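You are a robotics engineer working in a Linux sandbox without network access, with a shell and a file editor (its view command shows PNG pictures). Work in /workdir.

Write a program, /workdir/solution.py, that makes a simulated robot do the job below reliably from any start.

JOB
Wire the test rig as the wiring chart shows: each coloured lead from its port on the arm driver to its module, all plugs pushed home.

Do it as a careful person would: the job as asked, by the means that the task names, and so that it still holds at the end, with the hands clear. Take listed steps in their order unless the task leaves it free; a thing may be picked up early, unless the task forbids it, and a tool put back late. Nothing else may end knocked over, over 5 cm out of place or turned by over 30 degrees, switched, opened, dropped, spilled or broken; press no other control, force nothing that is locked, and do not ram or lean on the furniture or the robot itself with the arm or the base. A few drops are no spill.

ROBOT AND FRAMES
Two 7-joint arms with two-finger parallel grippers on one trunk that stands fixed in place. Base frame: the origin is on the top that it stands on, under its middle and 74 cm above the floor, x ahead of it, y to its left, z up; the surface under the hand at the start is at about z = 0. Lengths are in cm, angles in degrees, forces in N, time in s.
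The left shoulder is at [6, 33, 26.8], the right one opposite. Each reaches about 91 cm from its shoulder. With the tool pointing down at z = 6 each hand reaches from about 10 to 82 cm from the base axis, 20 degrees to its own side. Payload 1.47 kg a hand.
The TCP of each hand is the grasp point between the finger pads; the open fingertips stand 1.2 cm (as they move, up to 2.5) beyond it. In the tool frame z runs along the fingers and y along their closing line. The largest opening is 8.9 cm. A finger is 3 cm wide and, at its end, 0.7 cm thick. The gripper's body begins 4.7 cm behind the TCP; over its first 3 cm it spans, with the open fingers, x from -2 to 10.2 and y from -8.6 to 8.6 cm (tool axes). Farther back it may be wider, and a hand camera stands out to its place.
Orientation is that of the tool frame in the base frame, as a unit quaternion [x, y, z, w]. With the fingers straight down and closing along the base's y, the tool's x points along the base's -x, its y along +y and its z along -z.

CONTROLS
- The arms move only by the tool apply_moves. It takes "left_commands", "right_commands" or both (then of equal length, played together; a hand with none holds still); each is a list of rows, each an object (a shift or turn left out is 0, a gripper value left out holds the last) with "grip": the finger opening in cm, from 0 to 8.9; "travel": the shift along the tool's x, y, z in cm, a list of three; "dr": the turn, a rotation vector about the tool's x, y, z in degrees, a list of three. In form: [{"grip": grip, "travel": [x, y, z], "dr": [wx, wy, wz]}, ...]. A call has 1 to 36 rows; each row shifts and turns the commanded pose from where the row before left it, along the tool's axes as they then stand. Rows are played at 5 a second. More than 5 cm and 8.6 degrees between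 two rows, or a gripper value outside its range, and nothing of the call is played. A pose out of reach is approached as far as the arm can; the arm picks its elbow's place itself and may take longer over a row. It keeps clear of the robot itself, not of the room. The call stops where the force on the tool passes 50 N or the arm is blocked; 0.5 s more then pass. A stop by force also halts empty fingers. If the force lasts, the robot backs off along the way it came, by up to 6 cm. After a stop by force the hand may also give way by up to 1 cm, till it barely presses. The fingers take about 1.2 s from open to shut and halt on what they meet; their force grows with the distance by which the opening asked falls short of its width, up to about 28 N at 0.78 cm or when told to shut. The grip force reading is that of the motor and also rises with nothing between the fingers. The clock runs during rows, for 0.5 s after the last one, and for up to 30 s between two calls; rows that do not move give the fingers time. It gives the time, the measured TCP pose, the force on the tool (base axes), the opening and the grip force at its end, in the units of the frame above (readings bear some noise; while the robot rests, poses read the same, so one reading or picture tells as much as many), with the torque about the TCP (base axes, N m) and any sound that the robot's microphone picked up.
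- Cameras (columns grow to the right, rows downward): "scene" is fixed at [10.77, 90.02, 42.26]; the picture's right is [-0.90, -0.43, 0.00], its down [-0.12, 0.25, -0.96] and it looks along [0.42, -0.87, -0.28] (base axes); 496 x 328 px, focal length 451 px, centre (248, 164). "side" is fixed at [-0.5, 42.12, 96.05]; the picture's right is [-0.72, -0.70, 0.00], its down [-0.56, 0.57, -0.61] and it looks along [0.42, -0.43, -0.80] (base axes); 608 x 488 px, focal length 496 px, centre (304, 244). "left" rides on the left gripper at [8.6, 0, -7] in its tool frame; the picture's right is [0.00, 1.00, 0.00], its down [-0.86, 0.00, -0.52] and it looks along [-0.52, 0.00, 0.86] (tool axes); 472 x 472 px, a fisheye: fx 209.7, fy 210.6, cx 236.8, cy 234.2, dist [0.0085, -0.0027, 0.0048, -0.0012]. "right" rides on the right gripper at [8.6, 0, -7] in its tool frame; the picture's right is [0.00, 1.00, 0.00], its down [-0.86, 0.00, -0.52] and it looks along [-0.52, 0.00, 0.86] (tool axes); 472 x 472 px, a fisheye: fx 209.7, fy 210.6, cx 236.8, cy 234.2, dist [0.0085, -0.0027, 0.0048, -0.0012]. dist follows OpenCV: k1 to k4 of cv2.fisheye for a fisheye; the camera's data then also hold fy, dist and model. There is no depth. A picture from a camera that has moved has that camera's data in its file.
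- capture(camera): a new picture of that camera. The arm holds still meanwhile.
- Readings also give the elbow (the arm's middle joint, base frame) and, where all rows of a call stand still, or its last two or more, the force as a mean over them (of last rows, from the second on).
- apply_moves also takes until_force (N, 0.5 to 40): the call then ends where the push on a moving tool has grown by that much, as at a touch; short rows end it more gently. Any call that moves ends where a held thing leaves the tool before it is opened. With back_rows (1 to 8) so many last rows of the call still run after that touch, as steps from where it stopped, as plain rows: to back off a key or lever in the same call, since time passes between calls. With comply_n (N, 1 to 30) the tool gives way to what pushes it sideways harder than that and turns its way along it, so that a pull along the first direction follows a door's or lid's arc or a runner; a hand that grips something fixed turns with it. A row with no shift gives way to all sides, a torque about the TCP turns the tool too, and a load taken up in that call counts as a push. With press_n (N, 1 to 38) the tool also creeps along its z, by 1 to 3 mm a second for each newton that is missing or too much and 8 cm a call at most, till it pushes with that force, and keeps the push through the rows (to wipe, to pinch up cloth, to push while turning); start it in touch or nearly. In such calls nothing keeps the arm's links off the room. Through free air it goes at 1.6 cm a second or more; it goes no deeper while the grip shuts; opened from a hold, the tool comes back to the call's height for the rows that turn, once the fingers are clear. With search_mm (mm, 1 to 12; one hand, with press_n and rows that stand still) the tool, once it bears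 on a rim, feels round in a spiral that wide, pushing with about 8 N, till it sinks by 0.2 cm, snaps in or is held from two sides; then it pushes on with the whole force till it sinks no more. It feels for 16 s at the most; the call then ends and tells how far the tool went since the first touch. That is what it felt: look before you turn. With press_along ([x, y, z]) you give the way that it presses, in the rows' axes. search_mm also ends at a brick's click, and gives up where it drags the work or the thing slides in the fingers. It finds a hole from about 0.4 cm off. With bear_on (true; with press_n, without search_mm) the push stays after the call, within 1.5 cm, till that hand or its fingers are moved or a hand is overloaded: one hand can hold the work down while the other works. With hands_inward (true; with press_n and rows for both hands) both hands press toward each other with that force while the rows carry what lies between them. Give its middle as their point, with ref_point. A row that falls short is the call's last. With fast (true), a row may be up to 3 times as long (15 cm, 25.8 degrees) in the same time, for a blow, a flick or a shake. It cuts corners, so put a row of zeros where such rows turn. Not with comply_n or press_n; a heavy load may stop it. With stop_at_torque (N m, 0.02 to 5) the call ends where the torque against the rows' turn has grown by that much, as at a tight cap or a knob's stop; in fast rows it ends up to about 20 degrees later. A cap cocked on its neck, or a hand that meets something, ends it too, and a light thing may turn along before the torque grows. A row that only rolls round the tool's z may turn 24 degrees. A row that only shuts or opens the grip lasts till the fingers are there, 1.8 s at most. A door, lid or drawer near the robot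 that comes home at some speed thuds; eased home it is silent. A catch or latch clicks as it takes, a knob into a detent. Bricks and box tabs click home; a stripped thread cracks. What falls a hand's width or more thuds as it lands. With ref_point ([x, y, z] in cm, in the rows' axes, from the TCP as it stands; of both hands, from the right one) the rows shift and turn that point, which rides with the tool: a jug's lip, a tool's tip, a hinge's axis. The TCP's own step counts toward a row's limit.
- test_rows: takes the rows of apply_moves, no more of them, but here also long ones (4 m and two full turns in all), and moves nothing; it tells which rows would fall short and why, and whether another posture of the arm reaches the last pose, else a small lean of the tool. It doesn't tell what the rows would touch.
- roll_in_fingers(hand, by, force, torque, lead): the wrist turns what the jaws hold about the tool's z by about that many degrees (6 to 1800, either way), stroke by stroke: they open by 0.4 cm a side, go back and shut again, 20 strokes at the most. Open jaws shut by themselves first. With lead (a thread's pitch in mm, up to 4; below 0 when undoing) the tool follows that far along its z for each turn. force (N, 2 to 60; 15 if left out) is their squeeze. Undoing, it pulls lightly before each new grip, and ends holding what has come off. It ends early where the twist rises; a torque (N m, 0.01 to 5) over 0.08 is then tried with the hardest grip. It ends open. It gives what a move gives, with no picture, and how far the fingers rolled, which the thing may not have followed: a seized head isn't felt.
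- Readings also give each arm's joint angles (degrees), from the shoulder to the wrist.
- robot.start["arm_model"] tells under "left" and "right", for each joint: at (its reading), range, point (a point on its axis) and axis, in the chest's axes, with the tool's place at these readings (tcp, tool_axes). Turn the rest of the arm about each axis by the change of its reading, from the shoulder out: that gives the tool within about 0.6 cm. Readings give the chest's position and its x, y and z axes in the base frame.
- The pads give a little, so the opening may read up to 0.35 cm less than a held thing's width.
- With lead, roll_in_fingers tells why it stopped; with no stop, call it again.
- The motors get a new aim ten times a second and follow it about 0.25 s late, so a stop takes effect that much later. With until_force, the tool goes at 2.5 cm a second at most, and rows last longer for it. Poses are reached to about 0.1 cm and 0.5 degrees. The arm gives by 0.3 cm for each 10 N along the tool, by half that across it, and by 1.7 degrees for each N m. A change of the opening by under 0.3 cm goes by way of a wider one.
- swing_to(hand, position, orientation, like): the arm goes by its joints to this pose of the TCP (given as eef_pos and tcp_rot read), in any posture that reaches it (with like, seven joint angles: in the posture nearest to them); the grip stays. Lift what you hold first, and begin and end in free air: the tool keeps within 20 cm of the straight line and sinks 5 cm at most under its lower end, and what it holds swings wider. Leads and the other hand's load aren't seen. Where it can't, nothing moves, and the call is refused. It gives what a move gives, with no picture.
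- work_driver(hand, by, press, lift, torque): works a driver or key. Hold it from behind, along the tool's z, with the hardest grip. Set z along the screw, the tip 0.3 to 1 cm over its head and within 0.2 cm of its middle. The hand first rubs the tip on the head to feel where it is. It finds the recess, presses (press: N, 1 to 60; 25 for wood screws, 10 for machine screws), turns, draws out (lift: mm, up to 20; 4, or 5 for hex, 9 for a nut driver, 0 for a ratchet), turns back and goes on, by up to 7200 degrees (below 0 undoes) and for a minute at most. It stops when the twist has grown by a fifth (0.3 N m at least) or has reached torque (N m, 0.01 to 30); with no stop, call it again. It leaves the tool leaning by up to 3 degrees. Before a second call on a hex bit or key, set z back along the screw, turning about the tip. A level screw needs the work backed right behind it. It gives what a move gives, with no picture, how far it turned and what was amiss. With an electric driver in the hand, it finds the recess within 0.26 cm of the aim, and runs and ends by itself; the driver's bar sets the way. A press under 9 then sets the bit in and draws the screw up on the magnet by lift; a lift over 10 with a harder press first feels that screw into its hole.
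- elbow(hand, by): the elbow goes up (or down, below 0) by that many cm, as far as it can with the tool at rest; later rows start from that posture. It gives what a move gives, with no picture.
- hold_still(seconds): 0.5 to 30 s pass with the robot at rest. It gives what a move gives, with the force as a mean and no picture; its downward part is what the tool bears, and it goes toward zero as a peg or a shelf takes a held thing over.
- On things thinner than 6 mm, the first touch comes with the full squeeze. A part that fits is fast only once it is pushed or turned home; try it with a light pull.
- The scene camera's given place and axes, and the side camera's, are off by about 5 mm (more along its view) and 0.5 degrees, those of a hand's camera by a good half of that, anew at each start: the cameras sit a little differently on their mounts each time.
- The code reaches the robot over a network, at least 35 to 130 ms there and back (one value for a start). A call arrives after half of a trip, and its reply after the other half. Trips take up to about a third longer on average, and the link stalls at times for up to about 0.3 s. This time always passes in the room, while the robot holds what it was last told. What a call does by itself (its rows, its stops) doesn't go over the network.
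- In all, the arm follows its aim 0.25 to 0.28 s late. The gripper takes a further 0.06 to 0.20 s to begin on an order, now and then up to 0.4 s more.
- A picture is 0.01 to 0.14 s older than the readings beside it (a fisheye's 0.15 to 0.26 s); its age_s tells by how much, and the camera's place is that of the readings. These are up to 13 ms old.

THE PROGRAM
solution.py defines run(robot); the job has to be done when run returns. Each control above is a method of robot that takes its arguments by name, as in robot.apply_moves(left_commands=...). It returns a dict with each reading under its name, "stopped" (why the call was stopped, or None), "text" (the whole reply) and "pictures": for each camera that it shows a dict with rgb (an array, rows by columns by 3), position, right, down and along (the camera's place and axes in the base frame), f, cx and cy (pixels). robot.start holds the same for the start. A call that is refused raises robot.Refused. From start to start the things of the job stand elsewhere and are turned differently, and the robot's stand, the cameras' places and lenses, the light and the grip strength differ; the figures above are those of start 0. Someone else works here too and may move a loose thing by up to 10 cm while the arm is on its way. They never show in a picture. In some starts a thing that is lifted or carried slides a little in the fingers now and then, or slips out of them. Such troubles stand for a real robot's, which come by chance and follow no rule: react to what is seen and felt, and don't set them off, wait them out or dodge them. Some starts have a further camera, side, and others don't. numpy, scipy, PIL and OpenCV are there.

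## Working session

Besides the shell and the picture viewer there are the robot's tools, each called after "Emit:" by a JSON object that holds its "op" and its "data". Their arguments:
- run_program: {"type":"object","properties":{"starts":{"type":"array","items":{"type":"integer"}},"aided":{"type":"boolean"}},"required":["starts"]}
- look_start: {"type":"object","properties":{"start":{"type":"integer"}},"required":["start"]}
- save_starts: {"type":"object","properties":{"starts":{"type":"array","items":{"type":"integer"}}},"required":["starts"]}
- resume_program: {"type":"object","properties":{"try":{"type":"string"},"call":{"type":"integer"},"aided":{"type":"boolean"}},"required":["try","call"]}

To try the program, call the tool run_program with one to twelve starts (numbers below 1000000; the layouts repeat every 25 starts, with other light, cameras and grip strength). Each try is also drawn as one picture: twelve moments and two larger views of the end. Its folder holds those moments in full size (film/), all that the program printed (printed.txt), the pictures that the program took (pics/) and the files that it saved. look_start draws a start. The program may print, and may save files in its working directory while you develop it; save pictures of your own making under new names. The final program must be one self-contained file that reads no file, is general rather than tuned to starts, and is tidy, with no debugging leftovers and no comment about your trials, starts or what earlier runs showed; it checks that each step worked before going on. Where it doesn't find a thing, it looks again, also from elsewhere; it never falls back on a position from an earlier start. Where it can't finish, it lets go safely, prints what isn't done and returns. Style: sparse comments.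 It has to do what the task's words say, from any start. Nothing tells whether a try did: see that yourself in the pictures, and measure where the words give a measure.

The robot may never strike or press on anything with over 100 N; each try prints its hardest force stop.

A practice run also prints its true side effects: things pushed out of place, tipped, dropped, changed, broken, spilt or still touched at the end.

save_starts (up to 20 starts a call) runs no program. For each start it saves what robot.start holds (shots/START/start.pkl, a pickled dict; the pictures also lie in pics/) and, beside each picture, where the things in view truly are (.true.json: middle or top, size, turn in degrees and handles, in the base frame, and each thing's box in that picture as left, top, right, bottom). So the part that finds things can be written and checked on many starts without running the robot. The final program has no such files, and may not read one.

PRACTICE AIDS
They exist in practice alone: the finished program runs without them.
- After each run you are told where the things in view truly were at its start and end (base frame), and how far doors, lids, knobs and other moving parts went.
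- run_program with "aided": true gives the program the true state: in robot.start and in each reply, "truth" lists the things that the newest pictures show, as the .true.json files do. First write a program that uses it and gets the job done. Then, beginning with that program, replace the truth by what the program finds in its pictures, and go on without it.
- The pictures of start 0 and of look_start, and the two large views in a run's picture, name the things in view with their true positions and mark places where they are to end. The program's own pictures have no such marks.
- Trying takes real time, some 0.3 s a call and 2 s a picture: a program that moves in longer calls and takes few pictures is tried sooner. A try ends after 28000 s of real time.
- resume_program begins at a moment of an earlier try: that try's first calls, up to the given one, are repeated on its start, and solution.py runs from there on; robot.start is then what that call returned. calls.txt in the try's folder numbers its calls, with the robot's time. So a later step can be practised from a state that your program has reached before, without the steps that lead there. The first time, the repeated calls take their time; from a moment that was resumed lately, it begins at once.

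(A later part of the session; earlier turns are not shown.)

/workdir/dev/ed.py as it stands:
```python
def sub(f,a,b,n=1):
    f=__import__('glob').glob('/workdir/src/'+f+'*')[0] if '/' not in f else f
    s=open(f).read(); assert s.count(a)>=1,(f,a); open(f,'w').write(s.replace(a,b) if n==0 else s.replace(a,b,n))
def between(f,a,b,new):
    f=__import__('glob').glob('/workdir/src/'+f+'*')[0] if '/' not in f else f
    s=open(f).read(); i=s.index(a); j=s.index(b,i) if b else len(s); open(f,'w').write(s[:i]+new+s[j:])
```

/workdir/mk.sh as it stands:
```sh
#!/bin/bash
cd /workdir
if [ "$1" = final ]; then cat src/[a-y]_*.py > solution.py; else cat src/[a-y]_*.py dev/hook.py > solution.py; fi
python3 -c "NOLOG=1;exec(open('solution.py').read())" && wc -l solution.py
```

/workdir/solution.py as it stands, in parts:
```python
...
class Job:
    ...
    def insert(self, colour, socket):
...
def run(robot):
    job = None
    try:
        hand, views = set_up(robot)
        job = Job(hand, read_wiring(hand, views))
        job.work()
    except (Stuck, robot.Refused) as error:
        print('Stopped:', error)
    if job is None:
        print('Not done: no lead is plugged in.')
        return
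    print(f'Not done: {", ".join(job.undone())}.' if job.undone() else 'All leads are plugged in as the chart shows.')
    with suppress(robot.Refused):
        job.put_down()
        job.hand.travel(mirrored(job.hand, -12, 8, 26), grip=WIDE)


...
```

View /workdir/runs/035_start600/film.png

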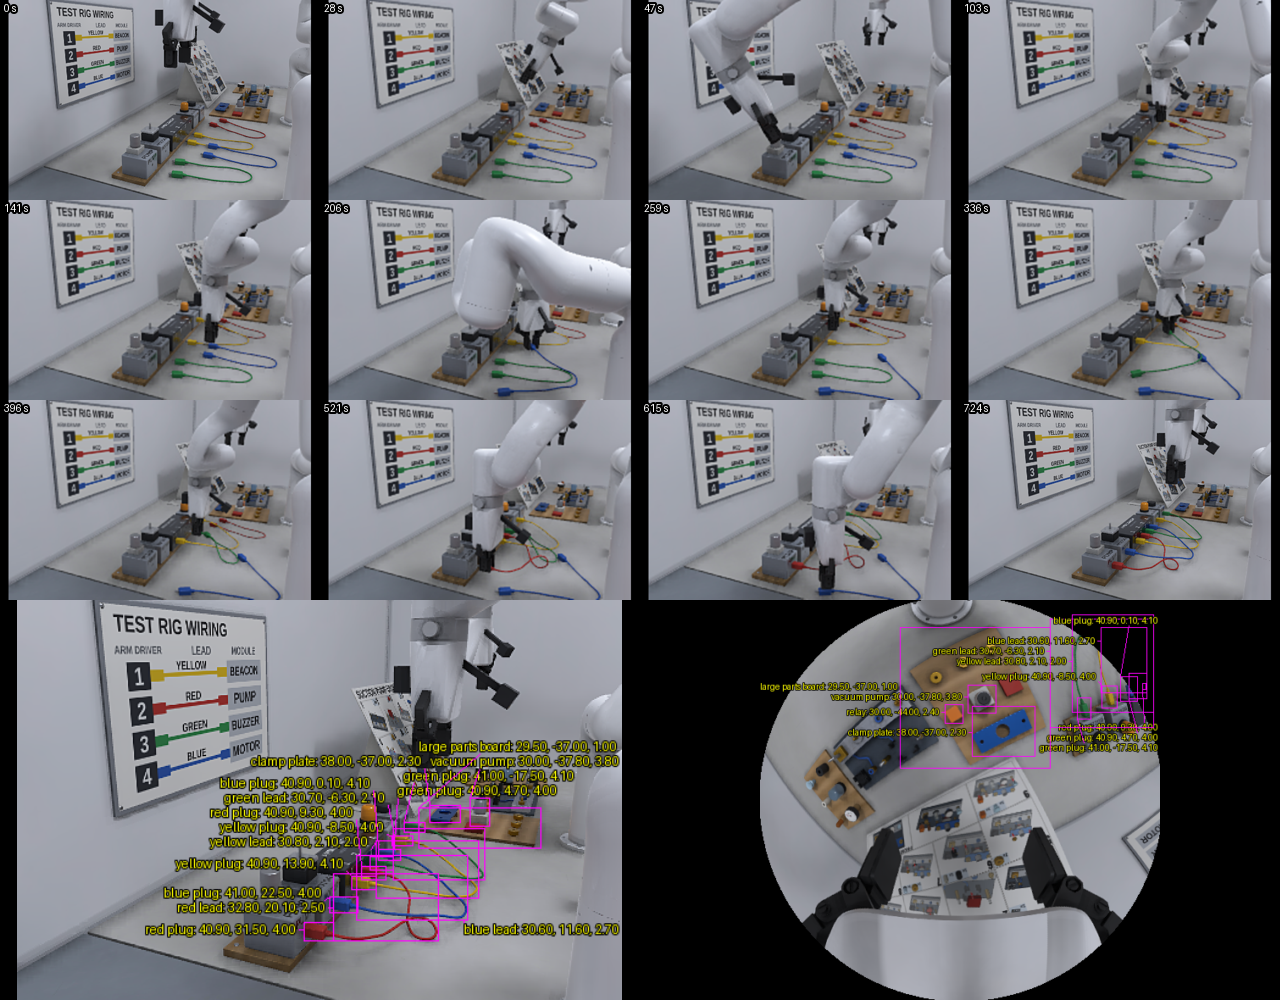

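```bash
cd /workdir; python3 - <<'E'
import sys; sys.path.insert(0,'dev')
from ed import *
sub('h',"    except (Stuck, robot.Refused) as error:\n","    except (Stuck, robot.Refused, ValueError, IndexError, cv2.error) as error:\n")
E
./mk.sh final; grep -n -i -E "open\(|pickle|truth|trial|debug|start [0-9]|print\(" solution.py; grep -n "#" solution.py | cut -c1-170; sed -n '/^class Job/,/def carry_out/p' solution.py
```

```text
1440 solution.py
1052:            trial = self.varied(plan)
1053:            if (new := self.cost(trial)) < cost + heat * self.rng.exponential():
1054:                plan, cost = trial, new
1433:        print('Stopped:', error)
1435:        print('Not done: no lead is plugged in.')
1437:    print(f'Not done: {", ".join(job.undone())}.' if job.undone() else 'All leads are plugged in as the chart shows.')
14:# Rig frame: origin on the table under the middle of the driver's face, x into the face, y to the left.
19:# Plug frame: origin in the middle of the body's front face, x along the pin.
21:LENGTH, KNOTS = 38., 61  # the wire between the plugs, and how many points stand for it
627:TIPS = 2.47  # how far the nearly shut fingertips stand beyond the TCP
628:WIDE, OVER = 8.9, 12.  # the largest opening, and the height of the empty hand's way
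755:JAWS, PINCH = 2.4, 1.5  # openings to go round a plug, and round a wire or a pin
756:TRUNK = 8.  # the room kept round the middle of the robot
810:# How far behind the plug's front the fingers take it, their lean to its tail, their tips' height over its axis,
811:# and whether the hand faces backwards.
814:# These only serve to take a plug elsewhere; for its pin, the fingers come down ahead of it.
842:BRUSH, TUG = 2.2, 4.5  # the cost, in moves, of having to brush wires off a plug, and to get it free in another way
1060:# Hand poses (x, y, z, yaw, pitch) to look from: first in the base frame for the left hand, then in the rig's frame.
1066:CARRY = 8.5  # the height of a carried plug
1145:        self.tries, self.misses, self.tugs = Counter(), Counter(), defaultdict(list)  # for each plug
1146:        self.seated = {}  # the colour in each socket where a plug was felt to go home
1147:        self.least_depth = defaultdict(lambda: -0.12)  # a plug seen farther out than this is pushed again
1148:        self.held, self.thickness = None, 0.  # the plug's pose in the hand, and the opening on it
1312:        # From the camera a plug that slid back looks like one that slid down.
class Job:
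    def __init__(self, hand, wiring):
        self.hand, self.wiring = hand, wiring
        self.leads, self.plan, self.view_shift = {}, [], np.zeros(3)
        self.tries, self.misses, self.tugs = Counter(), Counter(), defaultdict(list)  # for each plug
        self.seated = {}  # the colour in each socket where a plug was felt to go home
        self.least_depth = defaultdict(lambda: -0.12)  # a plug seen farther out than this is pushed again
        self.held, self.thickness = None, 0.  # the plug's pose in the hand, and the opening on it

    def survey(self):
        """Look at the leads; where something is missing, from more places, and from others the next time."""
        hand, views = self.hand, []
        for poses in (BENCH_VIEWS, MORE_VIEWS):
            frames = [mirrored(hand, *pose) + self.view_shift for pose in poses]
            frames.sort(key=lambda f: f.o[1], reverse=bool(hand.frame.o[1] > 0))
            views += [look_from(hand, frame) for frame in frames]
            bench = Bench(views, self.seated)
            if bench.complete:
                break
        self.view_shift = np.random.uniform([-1, -4, 0], [2, 4, 5]) * (not bench.complete)
        self.leads = {c: as_lead(bench.plugs[c], wire, self.leads.get(c)) for c, wire in bench.wires.items()}
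        depths = {(p.socket, c): p.pose.o[0] for c, plugs in bench.plugs.items() for p in plugs}
        still = {s: c for s, c in self.seated.items() if depths.get((s, c), -9) > self.least_depth[s]}
        self.seated = {} if hand.heard('pop') > len(self.seated) - len(still) else still
        for socket, colour in self.seated.items():
            self.least_depth[socket] = max(self.least_depth[socket], min(depths[socket, colour], 0.04) - 0.11)

    def undone(self):
        return [c for c, sockets in self.wiring.items() if any(self.seated.get(s) != c for s in sockets)]

    def work(self):
        searches = 0
        for _ in range(MOVES):
            self.survey()
            if not self.undone():
                return
            planner = Planner(self.hand, self.leads, self.wiring, self.seated, self.tries)
            self.plan = planner.improve(self.plan, 1 if self.plan else 6)
            searches = 0 if self.plan else searches + 1
            if searches > 5:
                raise Stuck('a lead was not found')
            while self.plan:
                colour, end, goal = self.plan[0]
                at_goal = self.leads[colour].plugs[end].socket == goal
                self.tries[colour, end] += 1
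                if not (self.push_home(colour, end) if at_goal else self.carry_out(colour, end, goal)):
                    break
                self.plan.pop(0)
                if not at_goal:
                    break

    def carry_out(self, colour, end, goal):
```

```bash
cd /workdir; sed -i 's/\btrial\b/candidate/g' src/g_plan.py; ./mk.sh final; md5sum solution.py; cp solution.py final_v1.py
```

```text
1440 solution.py
35f32842bb87367af1dfe60e15f160e0  solution.py
```

Emit:
{"op": "run_program", "data": {"starts": [717,718,721,724,703,706,708,709,712,719,720,722]}}

```text
start 717: the program ran to its end; ended at 693 s after 328 calls; force stops 0; side effects: none; picture: runs/036_start717/film.png
truly, at the start (base frame, cm): yellow lead middle [25.6, -7.5, 0.3]; yellow plug middle [34.5, 0.9, 0.8], turned -64.0 degrees; yellow plug middle [37.7, -5.6, 0.8], turned -64.0 degrees; red lead middle [20.9, -20.0, 0.3]; red plug middle [31.4, -13.8, 0.8], turned -77.0 degrees; red plug middle [33.1, -20.8, 0.8], turned -77.0 degrees; green lead middle [25.4, 31.3, 0.3]; green plug middle [37.4, 33.9, 0.8], turned -95.0 degrees; green plug middle [36.8, 26.7, 0.8], turned -95.0 degrees; blue lead middle [25.1, 11.4, 0.3]; blue plug middle [34.0, 19.8, 0.8], turned -64.0 degrees; blue plug middle [37.2, 13.4, 0.8], turned -64.0 degrees; rubber pad middle [30.0, -30.8, 1.4], turned -90.0 degrees; thumb nut middle [21.7, -30.8, 1.5], turned -90.0 degrees; folded red t-shirt middle [24.0, 53.8, 3.1], turned -89.0 degrees; clamp plate middle [38.0, -37.0, 2.3], turned -90.0 degrees
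truly, at the end (base frame, cm): yellow lead middle [30.7, 2.8, 2.1]; yellow plug middle [40.9, 13.9, 4.1], turned -90.0 degrees; yellow plug middle [40.9, -8.5, 4.0], turned -90.0 degrees; red lead middle [31.5, 20.2, 3.7]; red plug middle [40.9, 9.3, 4.1], turned -90.0 degrees; red plug middle [40.9, 31.5, 4.1], turned -90.0 degrees; green lead middle [30.7, -6.3, 2.1]; green plug middle [40.9, 4.7, 4.1], turned -90.0 degrees; green plug middle [41.0, -17.5, 4.1], turned -90.0 degrees; blue lead middle [30.8, 11.9, 1.8]; blue plug middle [40.9, 22.5, 4.0], turned -90.0 degrees; blue plug middle [40.9, 0.2, 4.0], turned -93.0 degrees; relay middle [30.0, -44.0, 2.4], turned -90.0 degrees; vacuum pump middle [30.0, -37.8, 3.8], turned -90.0 degrees; clamp plate middle [38.0, -37.0, 2.3], turned -90.0 degrees; leaflet middle [55.9, -62.0, 15.4], turned -90.0 degrees
All leads are plugged in as the chart shows.

start 718: the program ran to its end; ended at 824 s after 390 calls; force stops 0; side effects: none; picture: runs/036_start718/film.png
truly, at the start (base frame, cm): yellow lead middle [14.1, -1.3, 0.4]; yellow plug middle [24.2, 5.6, 0.8], turned -68.0 degrees; yellow plug middle [25.9, -0.2, 0.8], turned -71.0 degrees; red lead middle [15.6, -5.9, 0.4]; red plug middle [27.7, -7.3, 0.8], turned -114.0 degrees; red plug middle [24.9, -13.8, 0.8], turned -113.0 degrees; green lead middle [18.3, 22.9, 0.4]; green plug middle [26.4, 31.8, 0.8], turned -59.0 degrees; green plug middle [30.3, 25.7, 0.8], turned -65.0 degrees; blue lead middle [22.3, 23.2, 0.4]; blue plug middle [34.0, 19.2, 0.8], turned -127.0 degrees; blue plug middle [29.4, 13.3, 0.8], turned -122.0 degrees; folded red t-shirt middle [19.0, 53.8, 3.1], turned -89.0 degrees; folded red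 t-shirt middle [19.3, 54.2, 1.0], turned -91.0 degrees
truly, at the end (base frame, cm): yellow lead middle [30.9, 8.3, 4.3]; yellow plug middle [35.9, 13.9, 4.0], turned -89.0 degrees; yellow plug middle [35.9, -8.2, 4.0], turned -98.0 degrees; red lead middle [30.8, 16.3, 4.6]; red plug middle [35.9, 31.3, 4.0], turned -83.0 degrees; red plug middle [35.9, 9.2, 4.0], turned -88.0 degrees; green lead middle [30.9, -1.7, 4.1]; green plug middle [36.0, -17.4, 4.0], turned -93.0 degrees; green plug middle [35.9, 4.7, 4.0], turned -90.0 degrees; blue lead middle [29.9, 14.1, 3.9]; blue plug middle [35.9, 22.5, 4.0], turned -89.0 degrees; blue plug middle [36.0, 0.1, 4.0], turned -90.0 degrees; leaflet middle [50.9, -62.0, 15.4], turned -90.0 degrees; clamp plate middle [33.0, -37.0, 2.3], turned -90.0 degrees; relay middle [25.0, -44.0, 2.4], turned -90.0 degrees; vacuum pump middle [25.0, -37.8, 3.8], turned -90.0 degrees
All leads are plugged in as the chart shows.

start 721: the program ran to its end; ended at 607 s after 300 calls; force stops 1, the hardest at 87 N; side effects: none; picture: runs/036_start721/film.png
truly, at the start (base frame, cm): yellow lead middle [26.5, 1.9, 0.5]; yellow plug middle [38.6, 5.7, 0.8], turned -85.0 degrees; yellow plug middle [37.7, -0.8, 0.8], turned -85.0 degrees; red lead middle [25.4, -4.7, 0.4]; red plug middle [37.1, -8.1, 0.8], turned -121.0 degrees; red plug middle [33.2, -14.0, 0.8], turned -125.0 degrees; green lead middle [26.8, 28.5, 0.3]; green plug middle [35.1, 37.5, 0.8], turned -60.0 degrees; green plug middle [38.7, 31.2, 0.8], turned -60.0 degrees; blue lead middle [31.0, 8.1, 0.3]; blue plug middle [38.8, 17.6, 0.8], turned -57.0 degrees; blue plug middle [42.7, 11.5, 0.8], turned -57.0 degrees; folded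 red t-shirt middle [29.0, 58.8, 3.1], turned -89.0 degrees; folded red t-shirt middle [29.3, 59.2, 1.0], turned -91.0 degrees; rubber pad middle [35.0, -25.8, 1.4], turned -90.0 degrees; clamp plate middle [43.0, -32.0, 2.3], turned -90.0 degrees
truly, at the end (base frame, cm): yellow lead middle [37.7, 9.9, 3.0]; yellow plug middle [45.9, 18.8, 4.0], turned -88.0 degrees; yellow plug middle [45.9, -3.4, 4.0], turned -94.0 degrees; red lead middle [39.5, 20.5, 3.5]; red plug middle [45.9, 14.2, 4.0], turned -88.0 degrees; red plug middle [45.9, 36.4, 3.9], turned -87.0 degrees; green lead middle [36.8, -1.3, 3.1]; green plug middle [45.9, -12.5, 4.1], turned -90.0 degrees; green plug middle [46.0, 9.7, 4.0], turned -90.0 degrees; blue lead middle [35.8, 16.3, 1.8]; blue plug middle [45.9, 27.5, 4.0], turned -90.0 degrees; blue plug middle [45.9, 5.1, 4.0], turned -91.0 degrees; relay middle [35.0, -39.0, 2.4], turned -90.0 degrees; vacuum pump middle [35.0, -32.8, 3.8], turned -90.0 degrees; thumb nut middle [26.7, -38.2, 1.5], turned -90.0 degrees; pump chassis middle [31.0, -57.0, 4.1], turned -90.0 degrees
All leads are plugged in as the chart shows.

start 724: the program ran to its end; ended at 594 s after 291 calls; force stops 0; side effects: none; picture: runs/036_start724/film.png
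truly, at the start (base frame, cm): yellow lead middle [20.4, -4.9, 0.3]; yellow plug middle [29.5, 3.3, 0.8], turned -65.0 degrees; yellow plug middle [32.5, -3.3, 0.8], turned -65.0 degrees; red lead middle [23.9, -20.6, 0.3]; red plug middle [32.2, -11.7, 0.8], turned -60.0 degrees; red plug middle [35.8, -17.9, 0.8], turned -60.0 degrees; green lead middle [25.2, 32.1, 0.3]; green plug middle [37.0, 35.1, 0.8], turned -93.0 degrees; green plug middle [36.7, 28.0, 0.8], turned -93.0 degrees; blue lead middle [21.7, 10.6, 0.3]; blue plug middle [32.9, 15.5, 0.8], turned -84.0 degrees; blue plug middle [33.7, 8.4, 0.8], turned -84.0 degrees; folded red t-shirt middle [24.0, 53.8, 3.1], turned -89.0 degrees; folded red t-shirt middle [24.3, 54.2, 1.0], turned -91.0 degrees; rubber pad middle [30.0, -30.8, 1.4], turned -90.0 degrees; thumb nut middle [21.7, -30.8, 1.5], turned -90.0 degrees
truly, at the end (base frame, cm): yellow lead middle [30.7, 2.8, 2.1]; yellow plug middle [41.0, 13.9, 4.0], turned -90.0 degrees; yellow plug middle [40.9, -8.5, 4.0], turned -91.0 degrees; red lead middle [31.5, 20.2, 3.7]; red plug middle [40.9, 9.3, 4.0], turned -90.0 degrees; red plug middle [40.9, 31.5, 4.1], turned -90.0 degrees; green lead middle [30.7, -6.3, 2.1]; green plug middle [41.0, 4.7, 4.0], turned -90.0 degrees; green plug middle [40.9, -17.5, 4.1], turned -90.0 degrees; blue lead middle [30.8, 11.4, 1.9]; blue plug middle [40.9, 22.5, 4.0], turned -90.0 degrees; blue plug middle [40.9, 0.1, 4.1], turned -90.0 degrees; relay middle [30.0, -44.0, 2.4], turned -90.0 degrees; vacuum pump middle [30.0, -37.8, 3.8], turned -90.0 degrees; clamp plate middle [38.0, -37.0, 2.3], turned -90.0 degrees; large parts board middle [29.5, -37.0, 1.0], turned -90.0 degrees
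All leads are plugged in as the chart shows.

start 703: the program ran to its end; ended at 606 s after 290 calls; force stops 0; side effects: none; picture: runs/036_start703/film.png
truly, at the start (base frame, cm): yellow lead middle [30.2, 8.1, 0.3]; yellow plug middle [42.4, 8.9, 0.8], turned -103.0 degrees; yellow plug middle [40.7, 1.9, 0.8], turned -103.0 degrees; red lead middle [29.3, -5.5, 0.3]; red plug middle [41.2, -2.9, 0.8], turned -95.0 degrees; red plug middle [40.6, -10.1, 0.8], turned -95.0 degrees; green lead middle [23.3, 30.1, 0.3]; green plug middle [34.3, 35.5, 0.8], turned -81.0 degrees; green plug middle [35.4, 28.4, 0.8], turned -81.0 degrees; blue lead middle [33.0, 25.5, 0.3]; blue plug middle [45.2, 29.6, 0.8], turned -116.0 degrees; blue plug middle [42.0, 23.1, 0.8], turned -116.0 degrees; folded red t-shirt middle [29.0, 58.8, 3.1], turned -89.0 degrees; rubber pad middle [35.0, -25.8, 1.4], turned -90.0 degrees; folded red t-shirt middle [29.3, 59.2, 1.0], turned -91.0 degrees; clamp plate middle [43.0, -32.0, 2.3], turned -90.0 degrees
truly, at the end (base frame, cm): yellow lead middle [35.8, 7.9, 2.0]; yellow plug middle [45.9, 18.9, 4.0], turned -90.0 degrees; yellow plug middle [45.9, -3.5, 4.1], turned -90.0 degrees; red lead middle [36.7, 25.4, 3.2]; red plug middle [45.9, 14.3, 4.1], turned -90.0 degrees; red plug middle [45.9, 36.5, 4.1], turned -90.0 degrees; green lead middle [35.7, -1.4, 2.2]; green plug middle [45.9, 9.7, 4.0], turned -90.0 degrees; green plug middle [45.9, -12.5, 4.1], turned -90.0 degrees; blue lead middle [36.7, 14.5, 2.3]; blue plug middle [45.9, 27.5, 4.1], turned -90.0 degrees; blue plug middle [45.9, 5.1, 4.1], turned -91.0 degrees; relay middle [35.0, -39.0, 2.4], turned -90.0 degrees; vacuum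 pump middle [35.0, -32.8, 3.8], turned -90.0 degrees; thumb nut middle [26.7, -38.2, 1.5], turned -90.0 degrees; pump chassis middle [31.0, -57.0, 4.1], turned -90.0 degrees
All leads are plugged in as the chart shows.

start 706: the program ran to its end; ended at 621 s after 302 calls; force stops 0; side effects: none; picture: runs/036_start706/film.png
truly, at the start (base frame, cm): yellow lead middle [32.7, 0.3, 0.3]; yellow plug middle [44.9, 0.7, 0.8], turned -106.0 degrees; yellow plug middle [42.9, -6.2, 0.8], turned -106.0 degrees; red lead middle [18.9, 0.8, 0.4]; red plug middle [31.1, 0.5, 0.8], turned -108.0 degrees; red plug middle [28.7, -6.3, 0.8], turned -109.0 degrees; green lead middle [29.2, 27.2, 0.3]; green plug middle [41.3, 28.9, 0.8], turned -100.0 degrees; green plug middle [40.2, 21.7, 0.8], turned -100.0 degrees; blue lead middle [28.2, 13.5, 0.3]; blue plug middle [40.1, 16.0, 0.8], turned -95.0 degrees; blue plug middle [39.5, 8.9, 0.8], turned -95.0 degrees; rubber pad middle [35.0, -30.8, 1.4], turned -90.0 degrees; folded red t-shirt middle [29.0, 53.8, 3.1], turned -89.0 degrees; thumb nut middle [26.7, -30.8, 1.5], turned -90.0 degrees; folded red t-shirt middle [29.3, 54.2, 1.0], turned -91.0 degrees
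truly, at the end (base frame, cm): yellow lead middle [35.7, 2.9, 2.0]; yellow plug middle [45.9, 13.9, 4.0], turned -89.0 degrees; yellow plug middle [45.9, -8.4, 4.0], turned -93.0 degrees; red lead middle [35.7, 20.4, 2.0]; red plug middle [45.9, 31.5, 4.1], turned -90.0 degrees; red plug middle [45.9, 9.3, 3.9], turned -90.0 degrees; green lead middle [36.6, -6.2, 3.4]; green plug middle [46.0, -17.5, 4.0], turned -90.0 degrees; green plug middle [45.9, 4.7, 4.1], turned -90.0 degrees; blue lead middle [35.8, 10.7, 1.9]; blue plug middle [45.9, 22.5, 4.0], turned -88.0 degrees; blue plug middle [45.9, 0.1, 4.1], turned -90.0 degrees; relay middle [35.0, -44.0, 2.4], turned -90.0 degrees; vacuum pump middle [35.0, -37.8, 3.8], turned -90.0 degrees; clamp plate middle [43.0, -37.0, 2.3], turned -90.0 degrees; thumb nut middle [26.7, -43.2, 1.5], turned -90.0 degrees
All leads are plugged in as the chart shows.

start 708: the program ran to its end; ended at 689 s after 328 calls; force stops 0; side effects: none; picture: runs/036_start708/film.png
truly, at the start (base frame, cm): yellow lead middle [25.8, 0.6, 0.3]; yellow plug middle [37.3, 4.6, 0.8], turned -88.0 degrees; yellow plug middle [37.5, -2.6, 0.8], turned -88.0 degrees; red lead middle [16.2, -9.1, 0.3]; red plug middle [28.4, -8.6, 0.8], turned -105.0 degrees; red plug middle [26.5, -15.6, 0.8], turned -105.0 degrees; green lead middle [26.1, 17.7, 0.3]; green plug middle [38.5, 20.7, 0.8], turned -89.0 degrees; green plug middle [36.8, 13.5, 0.8], turned -92.0 degrees; blue lead middle [26.2, 19.4, 0.4]; blue plug middle [36.7, 24.3, 0.8], turned -85.0 degrees; blue plug middle [38.8, 17.4, 0.8], turned -87.0 degrees; folded red t-shirt middle [24.0, 53.8, 3.1], turned -89.0 degrees; folded red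 t-shirt middle [24.3, 54.2, 1.0], turned -91.0 degrees; rubber pad middle [30.0, -30.8, 1.4], turned -90.0 degrees
truly, at the end (base frame, cm): yellow lead middle [30.8, 2.8, 1.8]; yellow plug middle [40.9, 13.9, 4.1], turned -90.0 degrees; yellow plug middle [41.0, -8.5, 4.0], turned -90.0 degrees; red lead middle [32.6, 19.7, 3.2]; red plug middle [40.9, 9.3, 4.0], turned -90.0 degrees; red plug middle [40.9, 31.5, 4.1], turned -90.0 degrees; green lead middle [31.7, -6.2, 3.6]; green plug middle [40.9, -17.5, 4.1], turned -90.0 degrees; green plug middle [40.9, 4.7, 4.0], turned -90.0 degrees; blue lead middle [30.6, 12.2, 3.0]; blue plug middle [40.9, 22.5, 4.1], turned -90.0 degrees; blue plug middle [40.9, 0.1, 4.1], turned -90.0 degrees; relay middle [30.0, -44.0, 2.4], turned -90.0 degrees; vacuum pump middle [30.0, -37.8, 3.8], turned -90.0 degrees; clamp plate middle [38.0, -37.0, 2.3], turned -90.0 degrees; leaflet middle [55.9, -62.0, 15.4], turned -90.0 degrees
All leads are plugged in as the chart shows.

start 709: the program ran to its end; ended at 586 s after 282 calls; force stops 0; side effects: none; picture: runs/036_start709/film.png
truly, at the start (base frame, cm): yellow lead middle [29.1, -1.4, 0.3]; yellow plug middle [37.3, 6.2, 0.8], turned -72.0 degrees; yellow plug middle [39.6, -0.6, 0.8], turned -72.0 degrees; red lead middle [11.6, -6.0, 0.3]; red plug middle [21.7, 0.8, 0.8], turned -73.0 degrees; red plug middle [23.8, -6.1, 0.8], turned -73.0 degrees; green lead middle [26.6, 28.3, 0.3]; green plug middle [38.3, 31.5, 0.8], turned -92.0 degrees; green plug middle [38.1, 24.3, 0.8], turned -92.0 degrees; blue lead middle [18.3, 6.8, 0.3]; blue plug middle [28.8, 13.2, 0.8], turned -76.0 degrees; blue plug middle [30.5, 6.2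, 0.8], turned -76.0 degrees; rubber pad middle [30.0, -30.8, 1.4], turned -90.0 degrees; clamp plate middle [38.0, -37.0, 2.3], turned -90.0 degrees; thumb nut middle [21.7, -30.8, 1.5], turned -90.0 degrees; vacuum pump middle [30.0, -37.8, 3.8], turned -90.0 degrees
truly, at the end (base frame, cm): yellow lead middle [31.5, 2.2, 1.7]; yellow plug middle [40.9, 13.9, 4.1], turned -90.0 degrees; yellow plug middle [41.0, -8.5, 4.0], turned -90.0 degrees; red lead middle [30.7, 20.4, 2.1]; red plug middle [40.9, 31.5, 4.1], turned -90.0 degrees; red plug middle [40.9, 9.3, 4.0], turned -90.0 degrees; green lead middle [31.6, -6.2, 3.3]; green plug middle [41.0, -17.5, 4.0], turned -90.0 degrees; green plug middle [41.0, 4.7, 4.0], turned -90.0 degrees; blue lead middle [30.7, 11.0, 1.9]; blue plug middle [40.9, 22.4, 4.0], turned -87.0 degrees; blue plug middle [40.9, 0.1, 4.1], turned -90.0 degrees; relay middle [30.0, -44.0, 2.4], turned -90.0 degrees; vacuum pump middle [30.0, -37.8, 3.8], turned -90.0 degrees; clamp plate middle [38.0, -37.0, 2.3], turned -90.0 degrees; large parts board middle [29.5, -37.0, 1.0], turned -90.0 degrees
All leads are plugged in as the chart shows.

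start 712: the program ran to its end; ended at 993 s after 468 calls; force stops 0; side effects: none; picture: runs/036_start712/film.png
truly, at the start (base frame, cm): yellow lead middle [26.7, -9.0, 0.4]; yellow plug middle [34.5, 0.4, 0.8], turned -61.0 degrees; yellow plug middle [38.5, -5.7, 0.8], turned -57.0 degrees; red lead middle [26.5, -12.6, 0.5]; red plug middle [38.9, -14.2, 0.8], turned -112.0 degrees; red plug middle [35.4, -20.5, 0.8], turned -111.0 degrees; green lead middle [23.5, 28.2, 0.4]; green plug middle [34.2, 34.1, 0.8], turned -78.0 degrees; green plug middle [35.5, 27.2, 0.8], turned -82.0 degrees; blue lead middle [27.7, 24.6, 0.3]; blue plug middle [39.6, 21.5, 0.8], turned -122.0 degrees; blue plug middle [35.6, 15.5, 0.8], turned -117.0 degrees; rubber pad middle [30.0, -30.8, 1.4], turned -90.0 degrees; folded red t-shirt middle [24.0, 53.8, 3.1], turned -89.0 degrees; thumb nut middle [21.7, -30.8, 1.5], turned -90.0 degrees; clamp plate middle [38.0, -37.0, 2.3], turned -90.0 degrees
truly, at the end (base frame, cm): yellow lead middle [33.2, 6.1, 1.7]; yellow plug middle [40.9, 13.9, 4.0], turned -90.0 degrees; yellow plug middle [41.0, -8.4, 4.0], turned -91.0 degrees; red lead middle [33.6, 19.2, 3.2]; red plug middle [40.9, 31.4, 4.0], turned 40.0 degrees; red plug middle [40.9, 9.3, 4.0], turned -90.0 degrees; green lead middle [30.7, -6.4, 2.0]; green plug middle [40.9, 4.7, 4.1], turned -90.0 degrees; green plug middle [41.0, -17.5, 4.1], turned -90.0 degrees; blue lead middle [30.7, 11.3, 2.1]; blue plug middle [40.9, 22.5, 4.0], turned -90.0 degrees; blue plug middle [41.0, 0.1, 4.0], turned -90.0 degrees; relay middle [30.0, -44.0, 2.4], turned -90.0 degrees; vacuum pump middle [30.0, -37.8, 3.8], turned -90.0 degrees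; clamp plate middle [38.0, -37.0, 2.3], turned -90.0 degrees; large parts board middle [29.5, -37.0, 1.0], turned -90.0 degrees
All leads are plugged in as the chart shows.

start 719: the program ran to its end; ended at 606 s after 299 calls; force stops 0; side effects: none; picture: runs/036_start719/film.png
truly, at the start (base frame, cm): yellow lead middle [27.6, -3.3, 0.7]; yellow plug middle [37.1, 3.9, 0.8], turned -69.0 degrees; yellow plug middle [39.7, -2.8, 0.8], turned -69.0 degrees; red lead middle [25.0, -4.2, 0.3]; red plug middle [36.5, -8.3, 0.8], turned -126.0 degrees; red plug middle [32.2, -14.1, 0.8], turned -127.0 degrees; green lead middle [26.4, 24.0, 0.3]; green plug middle [37.2, 29.8, 0.8], turned -79.0 degrees; green plug middle [38.6, 22.7, 0.8], turned -79.0 degrees; blue lead middle [17.8, 2.9, 0.4]; blue plug middle [29.1, 7.8, 0.8], turned -83.0 degrees; blue plug middle [29.7, 0.6, 0.8], turned -84.0 degrees; rubber pad middle [30.0, -30.8, 1.4], turned -90.0 degrees; thumb nut middle [21.7, -30.8, 1.5], turned -90.0 degrees; clamp plate middle [38.0, -37.0, 2.3], turned -90.0 degrees; vacuum pump middle [30.0, -37.8, 3.8], turned -90.0 degrees
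truly, at the end (base frame, cm): yellow lead middle [30.8, 2.5, 2.1]; yellow plug middle [40.9, 13.9, 4.0], turned -89.0 degrees; yellow plug middle [40.9, -8.5, 4.0], turned -89.0 degrees; red lead middle [31.4, 19.8, 3.5]; red plug middle [40.9, 9.3, 4.0], turned -90.0 degrees; red plug middle [40.9, 31.5, 4.0], turned -89.0 degrees; green lead middle [30.7, -6.1, 1.9]; green plug middle [41.0, 4.7, 4.1], turned -90.0 degrees; green plug middle [40.9, -17.5, 3.9], turned -90.0 degrees; blue lead middle [30.8, 11.5, 1.9]; blue plug middle [40.9, 22.5, 4.0], turned -90.0 degrees; blue plug middle [41.0, 0.1, 4.0], turned -91.0 degrees; relay middle [30.0, -44.0, 2.4], turned -90.0 degrees; vacuum pump middle [30.0, -37.8, 3.8], turned -90.0 degrees; clamp plate middle [38.0, -37.0, 2.3], turned -90.0 degrees; leaflet middle [55.9, -62.0, 15.4], turned -90.0 degrees
All leads are plugged in as the chart shows.

start 720: the program ran to its end; ended at 551 s after 262 calls; force stops 0; side effects: none; picture: runs/036_start720/film.png
truly, at the start (base frame, cm): yellow lead middle [24.4, 3.0, 0.3]; yellow plug middle [36.1, 6.5, 0.8], turned -90.0 degrees; yellow plug middle [36.0, -0.7, 0.8], turned -90.0 degrees; red lead middle [23.5, -16.7, 0.3]; red plug middle [33.4, -9.5, 0.8], turned -71.0 degrees; red plug middle [35.7, -16.3, 0.8], turned -71.0 degrees; green lead middle [18.9, 20.1, 0.5]; green plug middle [27.4, 28.8, 0.8], turned -64.0 degrees; green plug middle [30.9, 22.6, 0.8], turned -60.0 degrees; blue lead middle [19.5, 17.5, 0.4]; blue plug middle [31.4, 15.2, 0.8], turned -119.0 degrees; blue plug middle [28.0, 8.7, 0.8], turned -116.0 degrees; folded red t-shirt middle [24.0, 53.8, 3.1], turned -89.0 degrees; folded red t-shirt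 middle [24.3, 54.2, 1.0], turned -91.0 degrees
truly, at the end (base frame, cm): yellow lead middle [30.8, 2.9, 1.8]; yellow plug middle [40.9, 13.9, 4.1], turned -90.0 degrees; yellow plug middle [41.0, -8.5, 4.0], turned -90.0 degrees; red lead middle [31.5, 20.3, 3.0]; red plug middle [41.0, 9.3, 4.0], turned -90.0 degrees; red plug middle [41.0, 31.5, 4.0], turned -90.0 degrees; green lead middle [33.9, -5.1, 3.2]; green plug middle [40.9, 4.7, 4.1], turned -90.0 degrees; green plug middle [40.9, -17.4, 4.0], turned -93.0 degrees; blue lead middle [31.9, 8.3, 2.5]; blue plug middle [40.9, 22.4, 4.0], turned -88.0 degrees; blue plug middle [40.9, 0.1, 4.0], turned -90.0 degrees; relay middle [30.0, -44.0, 2.4], turned -90.0 degrees; vacuum pump middle [30.0, -37.8, 3.8], turned -90.0 degrees; clamp plate middle [38.0, -37.0, 2.3], turned -90.0 degrees; large parts board middle [29.5, -37.0, 1.0], turned -90.0 degrees
All leads are plugged in as the chart shows.

start 722: the program ran to its end; ended at 647 s after 294 calls; force stops 0; side effects: none; picture: runs/036_start722/film.png
truly, at the start (base frame, cm): yellow lead middle [32.2, 10.7, 0.4]; yellow plug middle [43.3, 16.2, 0.8], turned -86.0 degrees; yellow plug middle [43.8, 9.0, 0.8], turned -86.0 degrees; red lead middle [23.5, -2.1, 0.3]; red plug middle [34.1, 4.0, 0.8], turned -77.0 degrees; red plug middle [35.7, -3.0, 0.8], turned -77.0 degrees; green lead middle [23.0, 40.6, 0.3]; green plug middle [35.2, 41.3, 0.8], turned -104.0 degrees; green plug middle [33.5, 34.3, 0.8], turned -104.0 degrees; blue lead middle [24.3, 9.8, 0.3]; blue plug middle [34.4, 16.8, 0.8], turned -72.0 degrees; blue plug middle [36.5, 9.9, 0.8], turned -72.0 degrees; folded red t-shirt middle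 [29.0, 63.8, 3.1], turned -89.0 degrees; folded red t-shirt middle [29.3, 64.2, 1.0], turned -91.0 degrees; rubber pad middle [35.0, -20.8, 1.4], turned -90.0 degrees; clamp plate middle [43.0, -27.0, 2.3], turned -90.0 degrees
truly, at the end (base frame, cm): yellow lead middle [36.3, 15.0, 2.2]; yellow plug middle [45.9, 23.8, 4.0], turned -88.0 degrees; yellow plug middle [45.9, 1.6, 4.0], turned -93.0 degrees; red lead middle [35.7, 30.8, 2.0]; red plug middle [46.0, 41.5, 4.0], turned -89.0 degrees; red plug middle [45.9, 19.3, 4.0], turned -91.0 degrees; green lead middle [37.4, 3.6, 3.0]; green plug middle [46.0, -7.5, 4.0], turned -91.0 degrees; green plug middle [45.9, 14.7, 4.0], turned -89.0 degrees; blue lead middle [35.9, 19.9, 2.2]; blue plug middle [45.9, 32.5, 3.9], turned -90.0 degrees; blue plug middle [45.9, 10.1, 4.1], turned -90.0 degrees; relay middle [35.0, -34.0, 2.4], turned -90.0 degrees; pump chassis middle [31.0, -52.0, 4.1], turned -90.0 degrees; leaflet middle [60.9, -52.0, 15.4], turned -90.0 degrees; vacuum pump middle [35.0, -27.8, 3.8], turned -90.0 degrees
All leads are plugged in as the chart shows.
```

```bash
cd /workdir; md5sum solution.py final_v1.py; ls runs/036_start721 runs/036_start721/pics | head -30; cat runs/036_start721/printed.txt; grep -n -v -E "apply_moves$|hold_still$|capture$|elbow$|swing_to$" runs/036_start721/calls.txt | head; grep -n -i "force" runs/030_start496/log.txt | grep -v FORCE | cut -c1-400 | head
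```

```text
35f32842bb87367af1dfe60e15f160e0  solution.py
35f32842bb87367af1dfe60e15f160e0  final_v1.py
runs/036_start721:
calls.txt
film
film.png
pics
printed.txt
solution.py

runs/036_start721/pics:
000_left.json
000_left.png
000_right.json
000_right.png
000_scene.json
000_scene.png
000_side.json
000_side.png
007_left.json
007_left.png
011_left.json
011_left.png
015_left.json
015_left.png
018_left.json
018_left.png
022_left.json
022_left.png
025_left.json
025_left.png
030_left.json
All leads are plugged in as the chart shows.
111: 904/452.3       # left ['the left tool went since the first touch: [1.07, 0.02, -0.2]', 'heard: snap', 'stopped in row 4 (left hand): the force on the tool passed its limit at 50 N (the readings are from after the stop); cp is now the'] (-2.00 24.47 6.19 y1 p12.3) [  81.   -6.  -90.  154.  -15.   14. -175.] [-5.1, 0.4, 0.6] 1.61
```

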